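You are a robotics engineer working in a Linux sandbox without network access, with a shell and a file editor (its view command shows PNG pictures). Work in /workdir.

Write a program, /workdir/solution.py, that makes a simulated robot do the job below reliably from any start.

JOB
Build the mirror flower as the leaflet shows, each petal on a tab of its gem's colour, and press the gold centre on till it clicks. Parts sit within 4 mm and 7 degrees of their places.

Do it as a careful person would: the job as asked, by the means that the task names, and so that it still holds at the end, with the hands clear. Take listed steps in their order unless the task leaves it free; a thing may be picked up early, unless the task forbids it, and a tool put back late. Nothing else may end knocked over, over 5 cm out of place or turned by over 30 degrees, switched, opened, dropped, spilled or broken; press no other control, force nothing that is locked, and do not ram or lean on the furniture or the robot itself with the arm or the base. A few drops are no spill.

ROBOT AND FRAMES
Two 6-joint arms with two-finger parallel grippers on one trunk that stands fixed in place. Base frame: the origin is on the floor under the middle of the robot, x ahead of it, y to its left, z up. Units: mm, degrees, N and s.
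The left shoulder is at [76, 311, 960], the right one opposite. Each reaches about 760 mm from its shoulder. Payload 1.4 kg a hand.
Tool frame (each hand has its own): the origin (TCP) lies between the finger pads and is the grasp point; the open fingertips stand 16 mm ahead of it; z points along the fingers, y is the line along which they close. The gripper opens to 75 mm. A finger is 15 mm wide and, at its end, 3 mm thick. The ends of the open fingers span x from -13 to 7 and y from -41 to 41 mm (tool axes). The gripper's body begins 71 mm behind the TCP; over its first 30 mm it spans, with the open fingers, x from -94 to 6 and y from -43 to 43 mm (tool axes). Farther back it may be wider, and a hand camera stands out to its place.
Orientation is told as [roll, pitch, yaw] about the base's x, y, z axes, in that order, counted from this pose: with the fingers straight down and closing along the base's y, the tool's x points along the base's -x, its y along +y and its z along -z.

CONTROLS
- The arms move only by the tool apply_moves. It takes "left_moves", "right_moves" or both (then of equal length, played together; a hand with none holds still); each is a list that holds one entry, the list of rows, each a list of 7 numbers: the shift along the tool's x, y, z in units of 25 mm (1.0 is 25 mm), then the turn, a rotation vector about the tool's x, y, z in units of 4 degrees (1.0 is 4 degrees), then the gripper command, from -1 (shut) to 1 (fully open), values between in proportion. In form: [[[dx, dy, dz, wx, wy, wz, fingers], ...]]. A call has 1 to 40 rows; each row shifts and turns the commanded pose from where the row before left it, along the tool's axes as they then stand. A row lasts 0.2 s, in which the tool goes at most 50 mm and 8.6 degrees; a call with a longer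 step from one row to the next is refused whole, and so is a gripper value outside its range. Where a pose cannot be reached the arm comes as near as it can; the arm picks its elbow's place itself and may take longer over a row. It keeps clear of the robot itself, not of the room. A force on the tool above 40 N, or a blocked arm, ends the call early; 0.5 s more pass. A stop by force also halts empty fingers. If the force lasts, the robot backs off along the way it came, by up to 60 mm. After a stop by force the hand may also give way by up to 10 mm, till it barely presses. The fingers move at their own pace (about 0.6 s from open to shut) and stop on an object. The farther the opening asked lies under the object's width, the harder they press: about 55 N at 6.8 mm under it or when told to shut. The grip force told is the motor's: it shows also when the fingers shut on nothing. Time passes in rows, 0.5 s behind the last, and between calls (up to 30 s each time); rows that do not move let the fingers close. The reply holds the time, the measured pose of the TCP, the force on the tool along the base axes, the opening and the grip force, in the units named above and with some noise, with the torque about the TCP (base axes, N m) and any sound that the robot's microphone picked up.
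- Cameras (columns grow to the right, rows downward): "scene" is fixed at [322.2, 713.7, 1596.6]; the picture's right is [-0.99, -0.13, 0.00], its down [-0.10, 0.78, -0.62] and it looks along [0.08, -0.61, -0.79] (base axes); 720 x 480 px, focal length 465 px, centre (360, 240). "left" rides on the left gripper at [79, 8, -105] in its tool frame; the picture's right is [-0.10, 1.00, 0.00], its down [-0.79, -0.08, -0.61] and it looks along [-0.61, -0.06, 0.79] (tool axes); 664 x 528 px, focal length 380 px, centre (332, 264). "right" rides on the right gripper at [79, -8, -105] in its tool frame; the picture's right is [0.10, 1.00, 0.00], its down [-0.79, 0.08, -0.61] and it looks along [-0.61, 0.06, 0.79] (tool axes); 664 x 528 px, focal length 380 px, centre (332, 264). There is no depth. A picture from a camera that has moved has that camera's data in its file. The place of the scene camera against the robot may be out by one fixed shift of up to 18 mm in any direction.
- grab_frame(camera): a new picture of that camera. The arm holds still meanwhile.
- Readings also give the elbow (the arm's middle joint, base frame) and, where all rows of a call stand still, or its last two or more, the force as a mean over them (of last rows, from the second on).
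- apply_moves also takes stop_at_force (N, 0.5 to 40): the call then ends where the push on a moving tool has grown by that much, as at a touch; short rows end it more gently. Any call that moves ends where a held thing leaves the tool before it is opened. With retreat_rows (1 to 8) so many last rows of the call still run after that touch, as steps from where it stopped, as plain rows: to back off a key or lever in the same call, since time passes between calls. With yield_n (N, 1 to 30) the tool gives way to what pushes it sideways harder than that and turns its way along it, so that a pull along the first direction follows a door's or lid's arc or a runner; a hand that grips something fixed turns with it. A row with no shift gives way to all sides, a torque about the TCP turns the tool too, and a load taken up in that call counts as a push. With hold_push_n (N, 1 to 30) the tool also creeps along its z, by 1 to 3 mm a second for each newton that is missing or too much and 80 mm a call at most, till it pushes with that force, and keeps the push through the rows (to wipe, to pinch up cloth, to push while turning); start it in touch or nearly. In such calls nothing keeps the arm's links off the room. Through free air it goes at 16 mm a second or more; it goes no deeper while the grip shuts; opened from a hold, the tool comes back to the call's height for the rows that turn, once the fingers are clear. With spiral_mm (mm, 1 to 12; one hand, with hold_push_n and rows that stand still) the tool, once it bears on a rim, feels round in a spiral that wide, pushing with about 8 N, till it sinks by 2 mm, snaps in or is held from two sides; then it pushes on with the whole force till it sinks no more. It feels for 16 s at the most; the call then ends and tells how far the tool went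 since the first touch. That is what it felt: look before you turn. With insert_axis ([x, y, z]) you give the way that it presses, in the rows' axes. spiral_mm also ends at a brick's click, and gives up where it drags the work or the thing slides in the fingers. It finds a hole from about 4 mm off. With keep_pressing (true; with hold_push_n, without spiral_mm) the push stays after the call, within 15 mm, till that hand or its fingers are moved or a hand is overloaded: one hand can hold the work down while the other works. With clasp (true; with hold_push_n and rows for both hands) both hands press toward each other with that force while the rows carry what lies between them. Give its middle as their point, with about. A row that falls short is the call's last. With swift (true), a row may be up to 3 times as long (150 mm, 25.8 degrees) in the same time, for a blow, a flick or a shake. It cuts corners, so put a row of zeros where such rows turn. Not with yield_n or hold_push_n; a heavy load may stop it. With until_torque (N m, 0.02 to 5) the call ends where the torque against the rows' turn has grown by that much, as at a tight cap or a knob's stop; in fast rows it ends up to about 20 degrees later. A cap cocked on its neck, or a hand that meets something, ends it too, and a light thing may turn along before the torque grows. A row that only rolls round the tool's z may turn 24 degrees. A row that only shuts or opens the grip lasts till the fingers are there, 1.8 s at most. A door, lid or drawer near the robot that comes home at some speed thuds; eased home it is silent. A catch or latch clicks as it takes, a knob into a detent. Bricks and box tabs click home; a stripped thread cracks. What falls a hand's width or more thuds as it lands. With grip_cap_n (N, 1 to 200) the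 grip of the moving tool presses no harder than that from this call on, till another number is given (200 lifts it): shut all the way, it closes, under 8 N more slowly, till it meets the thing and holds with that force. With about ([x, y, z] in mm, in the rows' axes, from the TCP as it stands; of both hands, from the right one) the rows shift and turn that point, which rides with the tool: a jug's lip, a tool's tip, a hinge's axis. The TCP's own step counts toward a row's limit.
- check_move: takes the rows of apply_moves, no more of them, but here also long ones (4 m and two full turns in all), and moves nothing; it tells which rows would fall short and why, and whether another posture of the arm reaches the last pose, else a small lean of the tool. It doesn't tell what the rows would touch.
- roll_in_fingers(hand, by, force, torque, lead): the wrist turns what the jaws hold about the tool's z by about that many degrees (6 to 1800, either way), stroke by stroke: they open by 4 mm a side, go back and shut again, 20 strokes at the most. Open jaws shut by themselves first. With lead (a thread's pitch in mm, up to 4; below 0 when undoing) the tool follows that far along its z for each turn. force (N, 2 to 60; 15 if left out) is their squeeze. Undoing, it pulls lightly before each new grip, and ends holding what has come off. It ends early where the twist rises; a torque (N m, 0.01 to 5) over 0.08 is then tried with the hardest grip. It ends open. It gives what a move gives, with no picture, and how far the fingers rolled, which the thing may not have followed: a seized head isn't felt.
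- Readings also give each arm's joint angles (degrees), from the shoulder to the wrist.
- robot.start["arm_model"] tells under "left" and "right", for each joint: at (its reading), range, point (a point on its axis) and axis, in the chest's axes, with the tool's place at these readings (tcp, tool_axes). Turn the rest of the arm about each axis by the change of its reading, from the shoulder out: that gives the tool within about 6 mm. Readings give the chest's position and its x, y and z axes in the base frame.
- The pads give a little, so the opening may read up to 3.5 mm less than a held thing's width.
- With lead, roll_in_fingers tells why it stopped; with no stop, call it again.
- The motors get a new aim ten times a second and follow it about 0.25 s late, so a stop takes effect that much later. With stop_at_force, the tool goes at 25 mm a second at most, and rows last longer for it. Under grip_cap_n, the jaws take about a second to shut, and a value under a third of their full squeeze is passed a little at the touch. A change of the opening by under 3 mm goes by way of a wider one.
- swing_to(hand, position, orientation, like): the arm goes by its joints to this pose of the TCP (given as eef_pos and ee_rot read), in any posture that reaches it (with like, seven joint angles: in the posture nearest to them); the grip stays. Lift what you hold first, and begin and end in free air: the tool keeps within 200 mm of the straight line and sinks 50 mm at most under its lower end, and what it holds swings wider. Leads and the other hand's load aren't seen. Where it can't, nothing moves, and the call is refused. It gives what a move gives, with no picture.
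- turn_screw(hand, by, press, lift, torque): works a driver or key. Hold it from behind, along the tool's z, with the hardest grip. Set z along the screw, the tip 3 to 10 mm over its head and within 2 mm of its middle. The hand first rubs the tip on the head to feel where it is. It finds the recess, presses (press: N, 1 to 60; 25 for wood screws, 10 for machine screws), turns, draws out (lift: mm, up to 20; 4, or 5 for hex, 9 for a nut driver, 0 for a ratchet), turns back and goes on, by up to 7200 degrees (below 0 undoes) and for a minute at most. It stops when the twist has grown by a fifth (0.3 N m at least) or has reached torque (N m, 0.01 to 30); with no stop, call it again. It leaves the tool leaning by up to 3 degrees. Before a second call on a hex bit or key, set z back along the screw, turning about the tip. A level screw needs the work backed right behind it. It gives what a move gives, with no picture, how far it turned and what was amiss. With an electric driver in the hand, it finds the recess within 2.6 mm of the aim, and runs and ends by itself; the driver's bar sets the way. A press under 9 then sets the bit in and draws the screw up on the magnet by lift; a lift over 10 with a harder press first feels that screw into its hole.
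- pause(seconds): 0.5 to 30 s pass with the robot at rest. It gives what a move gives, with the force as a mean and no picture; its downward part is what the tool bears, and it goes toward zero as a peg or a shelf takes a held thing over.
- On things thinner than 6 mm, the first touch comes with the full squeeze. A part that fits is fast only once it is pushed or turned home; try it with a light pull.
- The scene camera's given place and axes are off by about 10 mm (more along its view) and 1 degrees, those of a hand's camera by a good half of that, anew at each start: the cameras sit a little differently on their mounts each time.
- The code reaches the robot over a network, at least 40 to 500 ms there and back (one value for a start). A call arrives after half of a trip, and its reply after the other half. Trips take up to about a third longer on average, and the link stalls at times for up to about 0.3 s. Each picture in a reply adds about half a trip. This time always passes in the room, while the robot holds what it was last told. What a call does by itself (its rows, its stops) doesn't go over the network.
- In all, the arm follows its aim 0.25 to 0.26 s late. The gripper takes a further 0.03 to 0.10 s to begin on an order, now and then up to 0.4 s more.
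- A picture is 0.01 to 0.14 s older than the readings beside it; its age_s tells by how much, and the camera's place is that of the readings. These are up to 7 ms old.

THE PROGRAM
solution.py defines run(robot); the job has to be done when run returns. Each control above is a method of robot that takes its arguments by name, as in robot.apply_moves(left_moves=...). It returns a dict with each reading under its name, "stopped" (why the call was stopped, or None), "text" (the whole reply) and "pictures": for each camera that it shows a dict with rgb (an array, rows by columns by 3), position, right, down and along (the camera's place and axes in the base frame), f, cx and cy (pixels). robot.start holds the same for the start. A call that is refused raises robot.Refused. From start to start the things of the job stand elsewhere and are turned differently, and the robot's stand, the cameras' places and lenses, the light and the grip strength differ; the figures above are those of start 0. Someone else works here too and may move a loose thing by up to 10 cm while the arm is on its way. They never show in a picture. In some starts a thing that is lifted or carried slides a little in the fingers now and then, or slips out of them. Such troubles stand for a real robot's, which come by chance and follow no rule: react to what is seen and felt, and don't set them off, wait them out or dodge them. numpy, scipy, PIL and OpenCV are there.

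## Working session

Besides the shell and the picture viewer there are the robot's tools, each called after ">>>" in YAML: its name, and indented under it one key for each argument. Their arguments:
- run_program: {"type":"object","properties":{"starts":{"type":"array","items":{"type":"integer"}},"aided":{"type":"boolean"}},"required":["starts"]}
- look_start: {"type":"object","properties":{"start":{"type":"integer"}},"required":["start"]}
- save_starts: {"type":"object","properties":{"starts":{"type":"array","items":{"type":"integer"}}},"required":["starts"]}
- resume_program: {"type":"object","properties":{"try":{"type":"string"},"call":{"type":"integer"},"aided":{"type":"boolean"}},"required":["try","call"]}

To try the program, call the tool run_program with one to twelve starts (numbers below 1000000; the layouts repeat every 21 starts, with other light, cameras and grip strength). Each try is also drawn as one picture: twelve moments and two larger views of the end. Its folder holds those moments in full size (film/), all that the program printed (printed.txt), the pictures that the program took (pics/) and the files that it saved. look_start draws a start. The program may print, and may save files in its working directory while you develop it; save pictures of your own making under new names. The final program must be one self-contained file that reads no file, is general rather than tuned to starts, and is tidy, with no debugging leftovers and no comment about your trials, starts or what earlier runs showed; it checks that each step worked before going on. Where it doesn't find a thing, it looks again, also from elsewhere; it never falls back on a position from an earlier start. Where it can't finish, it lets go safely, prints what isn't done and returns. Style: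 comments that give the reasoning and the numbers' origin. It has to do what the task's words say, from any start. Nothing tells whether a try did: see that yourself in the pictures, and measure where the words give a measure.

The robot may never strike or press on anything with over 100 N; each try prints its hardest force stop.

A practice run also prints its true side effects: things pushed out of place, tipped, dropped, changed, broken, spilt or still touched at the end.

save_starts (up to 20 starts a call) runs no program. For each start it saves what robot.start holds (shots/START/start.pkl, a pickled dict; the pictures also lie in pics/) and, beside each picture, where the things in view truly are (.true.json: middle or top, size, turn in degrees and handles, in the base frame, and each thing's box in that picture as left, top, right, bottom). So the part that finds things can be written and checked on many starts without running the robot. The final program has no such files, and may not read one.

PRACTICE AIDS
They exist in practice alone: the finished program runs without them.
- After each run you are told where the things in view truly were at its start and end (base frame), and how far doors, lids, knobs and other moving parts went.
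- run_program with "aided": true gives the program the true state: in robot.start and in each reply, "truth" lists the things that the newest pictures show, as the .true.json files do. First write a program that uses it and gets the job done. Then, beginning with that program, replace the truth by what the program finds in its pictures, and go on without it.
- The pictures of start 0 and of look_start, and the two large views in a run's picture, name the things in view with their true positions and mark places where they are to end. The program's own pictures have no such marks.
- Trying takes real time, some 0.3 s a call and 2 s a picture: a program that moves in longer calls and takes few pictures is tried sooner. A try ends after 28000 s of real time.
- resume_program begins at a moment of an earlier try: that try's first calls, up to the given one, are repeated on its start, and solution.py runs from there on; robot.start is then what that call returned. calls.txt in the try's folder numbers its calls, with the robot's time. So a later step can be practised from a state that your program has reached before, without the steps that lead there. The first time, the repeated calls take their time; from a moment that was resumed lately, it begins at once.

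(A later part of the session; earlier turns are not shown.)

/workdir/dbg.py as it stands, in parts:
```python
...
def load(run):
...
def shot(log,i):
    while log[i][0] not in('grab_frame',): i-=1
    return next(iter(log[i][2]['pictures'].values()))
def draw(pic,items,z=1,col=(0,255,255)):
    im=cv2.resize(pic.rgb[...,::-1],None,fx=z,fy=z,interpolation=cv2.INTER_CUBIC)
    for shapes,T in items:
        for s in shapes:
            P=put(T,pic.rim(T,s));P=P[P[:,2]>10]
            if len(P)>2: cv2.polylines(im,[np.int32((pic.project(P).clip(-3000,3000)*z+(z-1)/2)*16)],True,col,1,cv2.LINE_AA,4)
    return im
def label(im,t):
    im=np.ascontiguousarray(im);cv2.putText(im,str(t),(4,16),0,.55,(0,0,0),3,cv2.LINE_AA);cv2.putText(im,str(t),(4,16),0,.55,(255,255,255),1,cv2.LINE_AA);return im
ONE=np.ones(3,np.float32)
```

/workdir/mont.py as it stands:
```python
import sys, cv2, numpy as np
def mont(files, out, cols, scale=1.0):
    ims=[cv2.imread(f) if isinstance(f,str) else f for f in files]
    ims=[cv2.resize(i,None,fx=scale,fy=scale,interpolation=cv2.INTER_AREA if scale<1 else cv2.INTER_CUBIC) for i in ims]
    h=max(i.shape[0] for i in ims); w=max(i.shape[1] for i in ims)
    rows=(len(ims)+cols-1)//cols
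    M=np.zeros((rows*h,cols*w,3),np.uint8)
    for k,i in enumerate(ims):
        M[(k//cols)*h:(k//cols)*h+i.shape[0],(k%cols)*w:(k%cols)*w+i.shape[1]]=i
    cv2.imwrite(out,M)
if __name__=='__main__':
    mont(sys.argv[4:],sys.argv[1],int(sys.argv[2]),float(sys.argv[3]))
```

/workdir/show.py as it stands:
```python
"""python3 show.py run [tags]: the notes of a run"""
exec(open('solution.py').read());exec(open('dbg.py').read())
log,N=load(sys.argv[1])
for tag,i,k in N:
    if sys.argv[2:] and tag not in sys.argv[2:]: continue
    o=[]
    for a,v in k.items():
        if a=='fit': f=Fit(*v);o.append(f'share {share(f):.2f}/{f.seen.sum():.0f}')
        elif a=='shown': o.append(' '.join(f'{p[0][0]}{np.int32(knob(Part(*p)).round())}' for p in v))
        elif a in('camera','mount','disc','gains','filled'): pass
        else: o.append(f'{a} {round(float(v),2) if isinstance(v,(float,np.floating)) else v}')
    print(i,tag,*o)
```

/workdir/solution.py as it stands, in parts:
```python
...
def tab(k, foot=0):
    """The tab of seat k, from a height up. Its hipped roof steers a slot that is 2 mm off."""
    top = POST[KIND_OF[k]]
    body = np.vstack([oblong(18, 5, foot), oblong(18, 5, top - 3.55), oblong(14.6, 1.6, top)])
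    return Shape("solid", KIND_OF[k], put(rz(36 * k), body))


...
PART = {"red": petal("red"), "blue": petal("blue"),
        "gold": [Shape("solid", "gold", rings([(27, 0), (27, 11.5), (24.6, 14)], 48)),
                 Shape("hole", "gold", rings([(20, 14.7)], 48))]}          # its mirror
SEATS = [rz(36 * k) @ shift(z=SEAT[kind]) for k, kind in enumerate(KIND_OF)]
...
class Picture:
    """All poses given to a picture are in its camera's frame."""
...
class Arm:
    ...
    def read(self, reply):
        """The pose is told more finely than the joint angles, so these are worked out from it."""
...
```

```bash
cd /workdir; python3 show.py 019_start73 look carry pick sunk inspect blob | cut -c1-190 | grep -v "kind gold"
```

```text
19 look g[ 575 -295  761]
37 blob kind blue at [ 463.28 -139.76  766.34] share 0.81/94 knob 0.75 tint 0.77 slope 24.06 z 17.38 far 76.8
37 look b[ 455 -122  780] g[ 565 -260  762]
37 carry text right blue [ 454.98 -122.36  779.72] -> 5 turn -75 lean 20 tilt 0/24
40 blob kind blue at [ 448.2  -108.84  766.34] share 0.57/214 knob 0.48 tint 0.84 slope 24.87 z 35.8 far 75.46
40 look b[ 454 -122  798]
43 blob kind blue at [ 475.08 -108.55  766.34] share 0.57/131 knob 0.49 tint 0.83 slope 23.06 z 36.18 far 49.89
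43 look b[ 445 -122  799] g[ 570 -278  763]
43 pick ok False
43 carry text right blue [ 445.17 -121.83  798.52] -> 5 turn -75 lean 40 tilt 0/23
45 blob kind blue at [ 452.49 -118.89  766.34] share 0.23/213 knob 0.17 tint 0.32 slope 24.4 z 4.62 far 74.73
45 blob kind blue at [447.58 -99.96 766.34] share 0.69/217 knob 0.67 tint 0.86 slope 21.63 z 33.45 far 74.26
45 look b[ 453 -123  796]
50 pick ok True
64 sunk went [-2.12  0.14 -1.09 -0.24 -1.45 -1.42]
73 sunk went [-1.09  0.22 -0.39  0.01 -0.36 -1.32]
84 sunk went [-1.26 -0.42  0.86 -0.92 -1.24 -1.86]
96 blob kind blue at [ 416.79 -254.63  763.75] share 0.89/171 knob 0.73 tint 0.9 slope 1.06 z 5.19 far 196.18
96 look b[ 418 -254  765] g[ 566 -276  765]
96 carry text right blue [ 417.57 -254.16  764.93] -> 5 turn -45 lean 0 tilt 0/1
98 blob kind blue at [ 415.75 -254.6   763.75] share 0.94/240 knob 0.84 tint 0.88 slope 0.67 z 5.2 far 196.71
98 look b[ 417 -255  765]
102 pick ok True
113 sunk went [ 0.65  0.67  0.02 -2.48  1.04  9.3 ]
117 look 
119 inspect
119 carry text right gold [ 565.9  -276.46  765.18] -> 10 turn -45 lean 20 tilt 0/1
121 look g[ 574 -280  758]
126 pick ok True
136 sunk went [ 0.11  0.57 -0.25 -1.09  0.9   8.95]
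142 blob kind red at [466.45 -37.22 763.74] share 0.28/223 knob 0.16 tint 0.04 slope 16.78 z 35.29 far 74.75
142 blob kind blue at [682.03 -71.52 763.74] share 0.26/127 knob 0.29 tint 0.89 slope 1.79 z 55.12 far 161.77
142 look 
148 inspect
```

```bash
cd /workdir; python3 show.py 019_start73 held find_disc | cut -c1-100 | grep -v "^ " | head -30; python3 - <<'EOF'
exec(open('solution.py').read());exec(open('dbg.py').read())
log,N=load('019_start73')
ids=[i for i,l in enumerate(log) if l[0]=='grab_frame' and 44<i<150];print(ids)
pick=[ids[j] for j in np.linspace(0,len(ids)-1,12).astype(int)]
mont([label(shot(log,i)['rgb'][...,::-1].copy(),i) for i in pick],'v.png',4,.75)
EOF
```

```text
45 find_disc share 0.83/391 change [ 0.03  0.19 -0.11  0.06 -0.06  0.54]
51 held kind blue share 0.67/201 held [[ -0.18   0.77  -0.61  22.89]
53 held kind blue share 0.83/199 held [[ -0.18   0.77  -0.61  22.85]
53 find_disc share 0.90/277 change [ 0.08 -0.08  0.    1.63 -0.1   0.61]
59 held kind blue share 0.72/198 held [[ -0.18   0.77  -0.61  22.8 ]
59 find_disc share 0.90/252 change [-0.03 -0.01 -0.02  0.54 -0.11  0.02]
63 held kind blue share 0.73/199 held [[ -0.18   0.77  -0.61  22.76]
63 find_disc share 0.88/251 change [ 0.07 -0.01 -0.03  0.24 -0.46 -0.04]
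66 held kind blue share 0.81/198 held [[ -0.18   0.77  -0.61  22.76]
66 find_disc share 0.88/286 change [ 0.15  0.12 -0.06 -0.41  0.86 -0.63]
72 held kind blue share 0.72/198 held [[ -0.18   0.77  -0.61  22.74]
72 find_disc share 0.89/251 change [-0.04 -0.04  0.07  0.15  0.83  0.06]
75 held kind blue share 0.82/198 held [[ -0.18   0.77  -0.61  22.73]
75 find_disc share 0.88/277 change [ 0.15  0.07 -0.09  0.24  0.27 -0.46]
81 held kind blue share 0.71/199 held [[ -0.18   0.77  -0.61  22.68]
81 find_disc share 0.90/254 change [ 0.05 -0.05 -0.08  0.81 -0.24  0.07]
83 held kind blue share 0.67/199 held [[ -0.17   0.77  -0.61  22.65]
83 find_disc share 0.88/251 change [ 0.02  0.   -0.08  0.23  0.08 -0.49]
103 held kind blue share 0.92/228 held [[ -0.72   0.69  -0.    53.57]
105 held kind blue share 0.80/227 held [[ -0.72   0.69  -0.    53.5 ]
105 find_disc share 0.74/401 change [0.03 0.03 0.01 0.22 1.36 0.65]
110 held kind blue share 0.81/227 held [[ -0.72   0.69  -0.    53.45]
110 find_disc share 0.75/412 change [ 0.01  0.01 -0.1   0.54 -0.23  0.15]
112 held kind blue share 0.82/228 held [[ -0.72   0.69  -0.    53.42]
112 find_disc share 0.75/420 change [-0.02  0.04  0.08 -0.21  0.85  0.01]
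117 find_disc share 0.74/407 change [ 0.07  0.07  0.21  0.32 -0.86 -0.49]
127 held kind gold share 0.93/205 held [[-0.67  0.65 -0.34  6.16]
129 held kind gold share 0.77/205 held [[-0.67  0.65 -0.34  6.17]
129 find_disc share 0.93/360 change [ 0.01  0.06 -0.06  0.22  0.43  0.76]
135 held kind gold share 0.78/205 held [[-0.67  0.65 -0.34  6.16]
[45, 51, 53, 59, 63, 66, 72, 75, 81, 83, 96, 98, 103, 105, 110, 112, 117, 119, 121, 127, 129, 135, 142, 144, 146, 148]
```

View /workdir/v.png

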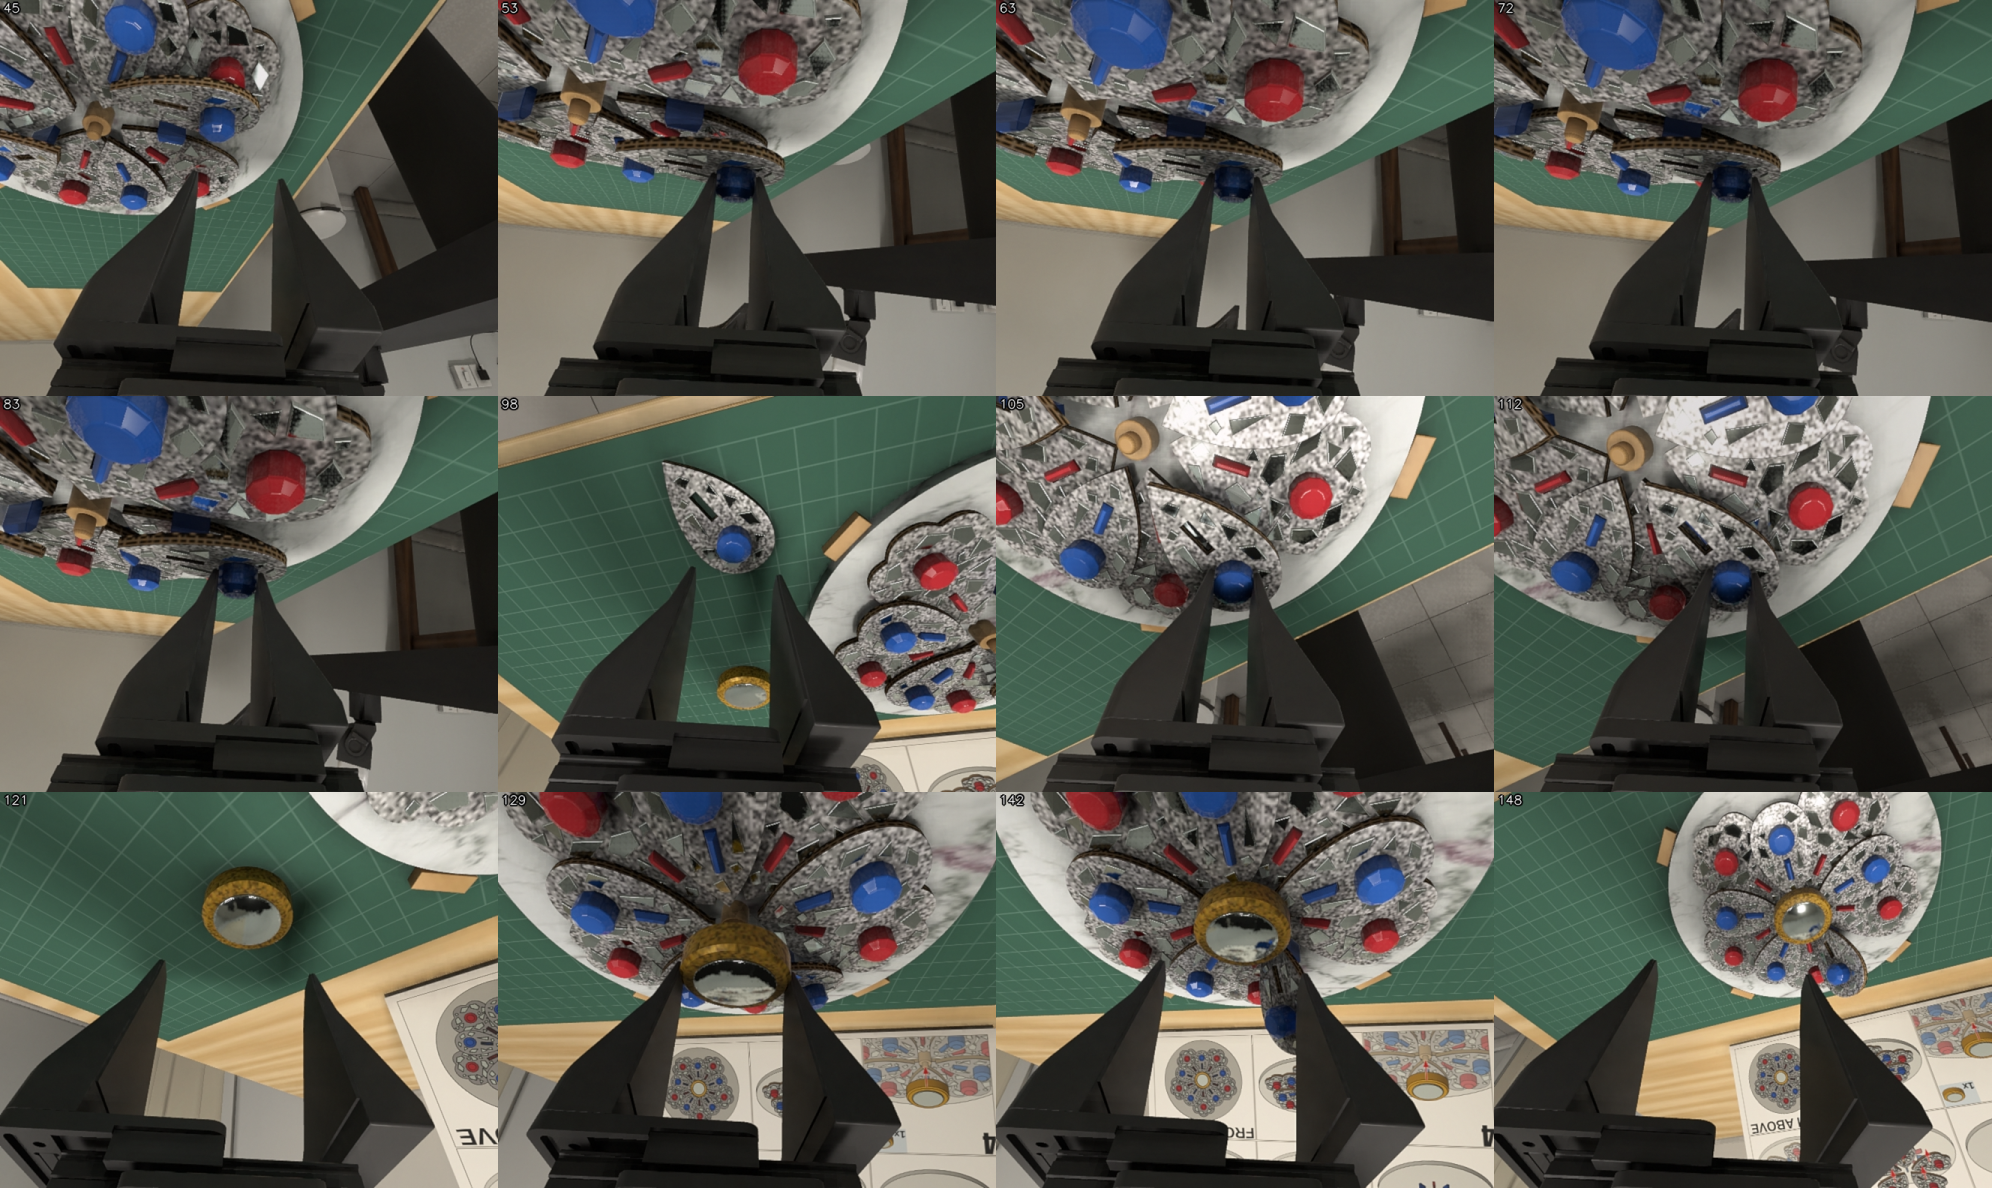

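```bash
cd /workdir; python3 show.py 017_start73 carry seated sunk inspect | awk '$1>=130' | cut -c1-190; python3 - <<'EOF'
exec(open('solution.py').read());exec(open('dbg.py').read())
log,N=load('017_start73')
ids=[i for i,l in enumerate(log) if l[0]=='grab_frame' and 130<i<300];print(ids)
EOF
```

```text
137 sunk left [ 0.46 -0.32  0.81  0.41  0.81 -0.09]
141 seated k 8 share 0.50/300 off [ 0.52 -0.08  0.44 -0.47  0.18  0.18] knob 0.77 tab 0.9
141 carry text right red [450.07 191.18 769.18] -> 0 turn 45 lean 35 tilt 0/0
160 sunk left [ 0.28 -0.22 -0.22 -0.13  0.46 -1.08]
164 seated k 0 share 0.46/300 off [ 0.56 -0.31  0.95  0.2   0.04 -0.05] knob 0.72 tab 0.9
166 inspect unseen set()
166 carry text right blue [ 406.21 -352.61  768.38] -> 7 turn 45 lean 0 tilt 0/2
183 sunk left [-0.59 -0.1   0.4   0.12 -1.82 -1.38]
187 seated k 7 share 0.77/226 off [ 0.14 -0.85  1.05 -0.51  0.29  0.59] knob 0.79 tab 0.81
187 carry text right blue [ 456.49 -438.26  767.21] -> 9 turn 45 lean 25 tilt 0/2
204 sunk left [ 0.19 -0.07 -0.63 -0.14 -0.89 -1.13]
208 seated k 9 share 0.62/239 off [ 0.48 -0.86  0.87 -0.17 -0.13  0.19] knob 0.77 tab 0.94
208 carry text right blue [ 536.54 -537.88  767.62] -> 1 turn -15 lean 30 tilt 0/12
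224 carry text right blue [ 541.64 -529.43  765.41] -> 1 turn -15 lean 30 tilt 0/8
239 sunk left [ 0.19  0.02 -0.11  0.54  0.46 -0.76]
243 seated k 1 share 0.72/219 off [-0.34 -0.38  0.5  -0.38  0.47  0.79] knob 0.72 tab 0.9
243 carry text right blue [ 612.71 -374.46  772.55] -> 3 turn -105 lean 30 tilt 0/1
257 sunk left [ 0.21  0.15  0.05 -0.04 -0.48 -0.7 ]
261 seated k 3 share 0.73/210 off [-0.36 -0.11 -0.2   0.19  0.85  0.97] knob 0.81 tab 0.87
261 carry text right blue [ 677.18 -468.19  774.22] -> None turn -135 lean 53 tilt 0/12
275 carry text right blue [ 380.8  -454.17  771.07] -> 5 turn -45 lean 0 tilt 0/0
290 carry text right blue [ 457.37 -125.26  785.93] -> 5 turn -75 lean 20 tilt 0/4
[132, 136, 141, 143, 151, 153, 159, 164, 166, 168, 174, 176, 182, 187, 189, 195, 197, 203, 208, 210, 224, 226, 233, 235, 238, 243, 245, 252, 254, 256, 261, 263, 277, 282, 290, 292, 295, 297, 299]
```

```bash
cd /workdir; python3 - <<'EOF'
exec(open('solution.py').read());exec(open('dbg.py').read())
log,N=load('017_start73');l2,N2=load('019_start73')
ims=[label(shot(log,i)['rgb'][...,::-1].copy(),f'017:{i}') for i in (243,254,261,282,290,295)]
ids=[i for i,l in enumerate(l2) if l[0]=='grab_frame'];print(ids)
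ims+=[label(shot(l2,i)['rgb'][...,::-1].copy(),f'019:{i}') for i in (ids[0],ids[2],ids[4],37,117,119)]
mont(ims,'v.png',4,.75)
EOF
```

```text
[4, 5, 7, 9, 11, 13, 15, 17, 19, 22, 23, 25, 27, 29, 31, 33, 35, 37, 40, 43, 45, 51, 53, 59, 63, 66, 72, 75, 81, 83, 96, 98, 103, 105, 110, 112, 117, 119, 121, 127, 129, 135, 142, 144, 146, 148]
```

View /workdir/v.png

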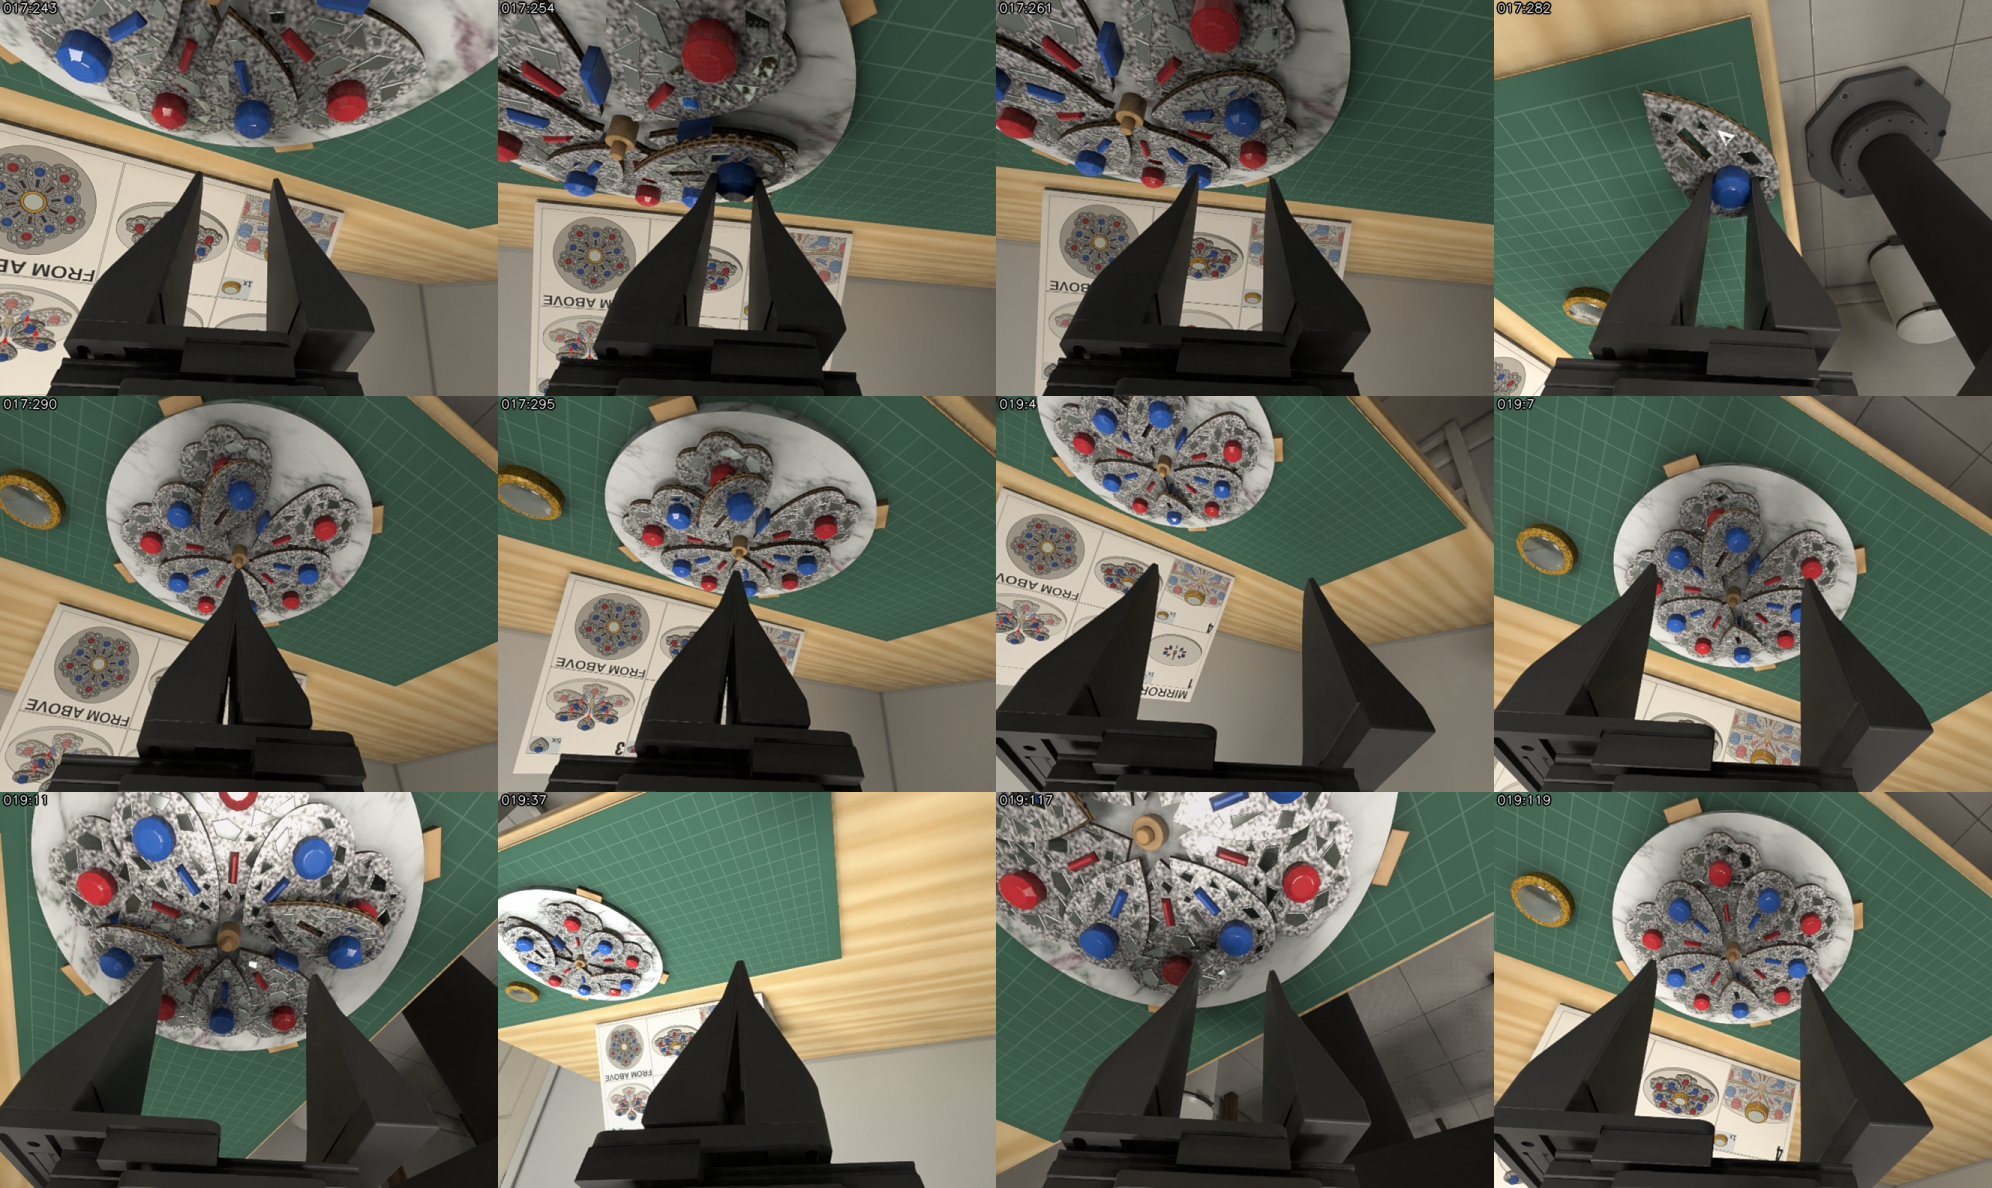

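```bash
cd /workdir; python3 - <<'EOF'
exec(open('solution.py').read());exec(open('dbg.py').read())
log,N=load('019_start73')
ims=[label(cv2.resize(shot(log,i)['rgb'][40:400,110:560,::-1],None,fx=1.45,fy=1.45,interpolation=cv2.INTER_CUBIC),f'019:{i}') for i in (129,135,142,144,146,148)]
mont(ims,'v.png',3,1)
for i in range(127,150):
    n,kw,o=log[i]
    if n=='grab_frame': print(i,n);continue
    rows=kw.get('right_moves',[[]])[0]
    print(i,n,len(rows),{k:v for k,v in kw.items() if 'moves' not in k and k!='like'},o.get('right_eef_pos'),o.get('right_ee_rot'),o.get('right_ft_force'),o.get('right_width'),[l for l in o['text'].splitlines() if l.startswith('heard')],o['stopped'])
EOF
```

```text
127 grab_frame
128 apply_moves 16 {} [514.7, -100.0, 813.8] [-0.9, -17.1, -11.3] [1.1, 0.5, 2.5] 52.4 [] None
129 grab_frame
130 apply_moves 7 {} [517.6, -103.3, 805.4] [-1.0, -17.9, -11.8] [0.7, -0.5, 2.8] 52.4 [] None
131 apply_moves 4 {} [517.9, -104.2, 803.8] [-1.3, -18.2, -11.7] [2.5, 1.7, 1.0] 52.4 [] None
132 apply_moves 4 {} [517.6, -104.1, 803.7] [-1.2, -18.0, -11.2] [4.4, 3.5, 1.5] 52.4 [] None
133 apply_moves 4 {} [517.6, -103.9, 803.5] [-1.1, -17.9, -11.2] [-2.6, 0.0, 1.7] 52.4 [] None
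134 apply_moves 4 {} [517.6, -103.9, 803.3] [-1.1, -17.9, -11.7] [-5.0, -1.9, 0.7] 52.4 [] None
135 grab_frame
136 apply_moves 21 {} [516.5, -104.7, 790.2] [-1.5, -17.7, -11.5] [-4.6, -1.9, 5.7] 52.4 ['heard: snap'] None
137 apply_moves 1 {} [516.6, -104.4, 790.5] [-1.5, -17.8, -11.5] [-1.0, -1.2, 2.8] 52.4 [] None
138 apply_moves 3 {} [516.8, -104.7, 790.5] [-1.4, -17.8, -11.6] [-3.7, -1.4, 2.6] 68.3 [] None
139 apply_moves 7 {} [513.2, -106.3, 823.9] [-1.5, -17.7, -11.5] [-1.7, 0.0, -5.2] 68.3 [] None
140 swing_to 0 {'hand': 'right', 'position': [513.2000000000002, -106.29999999999997, 823.8999999999999], 'orientation': [np.float64(-1.5000000000000084), np.float64(-17.699999999999992), np.float64(-11.499999999999995)]} [512.7, -106.1, 824.0] [-1.6, -17.6, -11.5] [0.1, -0.3, 0.2] 68.3 [] None
141 apply_moves 2 {} [512.9, -106.4, 823.9] [-1.6, -17.6, -11.5] [-0.5, 0.1, -0.3] 68.3 [] None
142 grab_frame
143 apply_moves 13 {} [436.3, -136.3, 927.6] [1.5, -2.1, 25.4] [-0.1, -1.8, -5.6] 74.4 [] None
144 grab_frame
145 apply_moves 15 {} [436.9, -122.8, 929.1] [3.1, -4.0, 75.3] [8.6, 3.4, 0.8] 74.4 [] None
146 grab_frame
147 apply_moves 25 {} [453.4, -146.5, 930.0] [-0.4, -3.3, -24.8] [11.2, 3.8, 1.8] 74.4 [] None
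148 grab_frame
149 apply_moves 20 {} [240.6, -471.1, 942.9] [1.8, 0.6, -20.1] [5.4, -4.0, 1.4] 74.4 [] None
```

View /workdir/v.png

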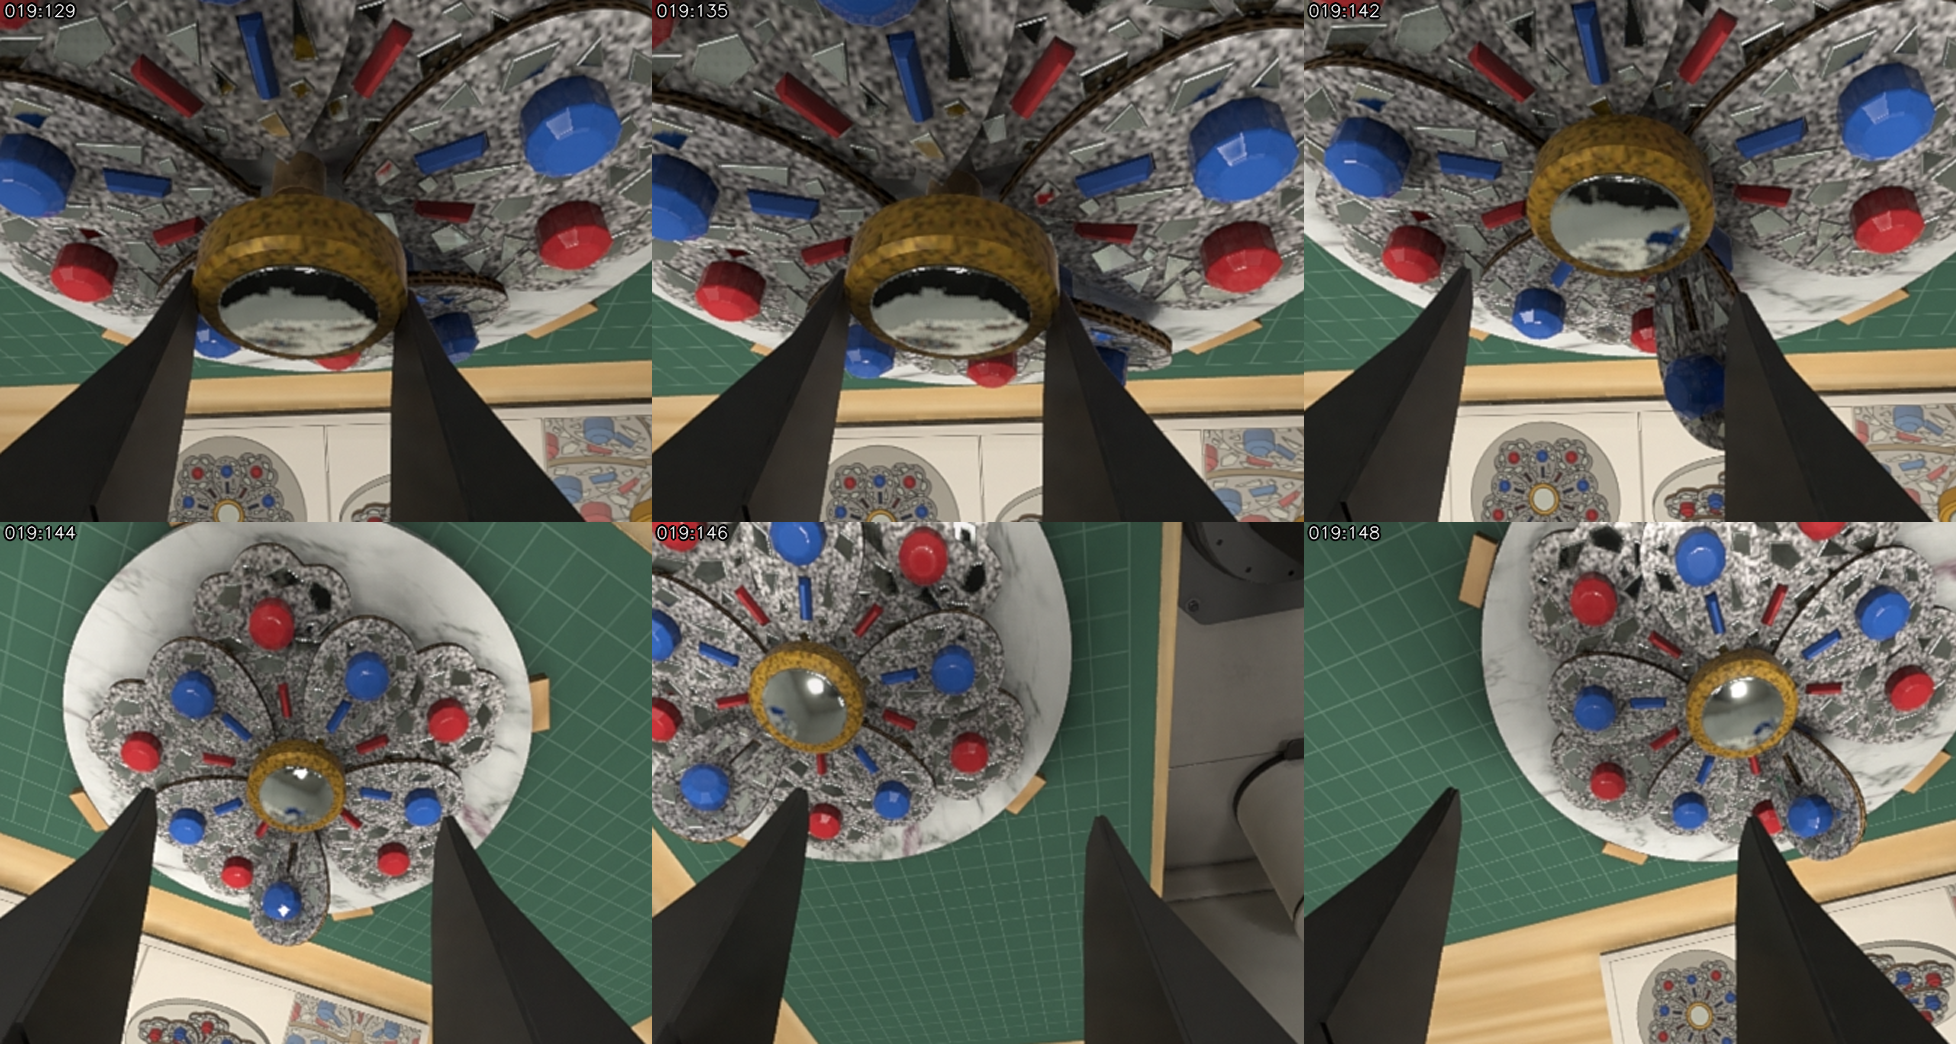

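```bash
cd /workdir; ls runs/019_start73 runs/019_start73/film; ls runs/019_start73/pics | wc -l; ls runs/019_start73/pics | tail -20; python3 - <<'EOF'
exec(open('solution.py').read());exec(open('dbg.py').read())
log,N=load('019_start73')
for i in range(117,146): print(i,log[i][0],log[i][2].get('time_s'),list(log[i][2]['pictures']))
print(log[130][2]['text'])
EOF
```

```text
runs/019_start73:
calls.txt
film
film.png
log.pkl
pics
printed.txt
solution.py

runs/019_start73/film:
00_608s.png
01_646s.png
02_646s.png
03_686s.png
04_723s.png
05_763s.png
06_763s.png
07_810s.png
08_853s.png
09_902s.png
10_902s.png
11_928s.png
96
460_right.json
460_right.png
462_right.json
462_right.png
464_right.json
464_right.png
470_right.json
470_right.png
472_right.json
472_right.png
478_right.json
478_right.png
486_right.json
486_right.png
488_right.json
488_right.png
490_right.json
490_right.png
492_right.json
492_right.png
117 grab_frame None ['right']
118 apply_moves 868.6 []
119 grab_frame None ['right']
120 apply_moves 874.5 []
121 grab_frame None ['right']
122 apply_moves 877.1 []
123 apply_moves 878.5 []
124 apply_moves 880.7 []
125 apply_moves 882.1 []
126 apply_moves 884.5 []
127 grab_frame None ['right']
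128 apply_moves 888.5 []
129 grab_frame None ['right']
130 apply_moves 891.0 []
131 apply_moves 892.4 []
132 apply_moves 893.8 []
133 apply_moves 895.1 []
134 apply_moves 896.5 []
135 grab_frame None ['right']
136 apply_moves 901.7 []
137 apply_moves 902.4 []
138 apply_moves 903.8 []
139 apply_moves 906.0 []
140 swing_to 906.7 []
141 apply_moves 907.7 []
142 grab_frame None ['right']
143 apply_moves 913.8 []
144 grab_frame None ['right']
145 apply_moves 917.6 []
time_s: 891.0
left_eef_pos: [251.1, 469.7, 930.3]
left_ee_rot: [1.0, 0.1, 17.7]
left_ft_force: [-0.1, 0.0, 1.1]
left_mean force: [-0.29, -0.64, 0.47]
left_wrist_torque: [-0.07, 0.05, 0.07]
left_width: 74.8
left_grip_force: 0.0
left_joint angles: [-37.6, 6.1, 0.0, 109.5, 64.1, 91.0, -19.9]
left_elbow: [96.8, 326.5, 1224.9]
right_eef_pos: [517.6, -103.3, 805.4]
right_ee_rot: [-1.0, -17.9, -11.8]
right_ft_force: [0.7, -0.5, 2.8]
right_mean force: [1.32, 0.96, 3.28]
right_wrist_torque: [0.04, 0.15, 0.09]
right_width: 52.4
right_grip_force: 51.8
right_joint angles: [24.2, 53.2, 0.0, 66.4, 46.2, 101.3, 34.7]
right_elbow: [271.2, -203.3, 1117.0]
right joints allow a turn about the tool's z of: [80.0, -160.0]
chest position: [-0.0, -0.1, 960.0]
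chest axes: [[1.0, 0.0, 0.0], [0.0, 1.0, 0.0], [0.0, 0.0, 1.0]]
```

```bash
cd /workdir; python3 - <<'EOF'
exec(open('solution.py').read());exec(open('dbg.py').read())
log,N=load('019_start73')
held={i:k for t,i,k in N if t=='held'};fd={i:k for t,i,k in N if t=='find_disc'}
ims=[]
for i in (129,135,142):
    pic=Picture(shot(log,i),ONE);D=fd[i]['fit'][0]
    z=4;im=draw(pic,[(PART['blue'],D@SEATS[k]) for k in (1,9)]+[([tab(1)],D)],z)
    ims.append(label(im[150*z:340*z,330*z:490*z],i))
for f in '08_853s','09_902s','11_928s':
    im=cv2.imread(f'runs/019_start73/film/{f}.png');print(im.shape)
    ims.append(label(cv2.resize(im[130:320,300:460],None,fx=4,fy=4,interpolation=cv2.INTER_CUBIC),f))
mont(ims,'v.png',3,1)
EOF
```

```text
(400, 640, 3)
(400, 640, 3)
(400, 640, 3)
```

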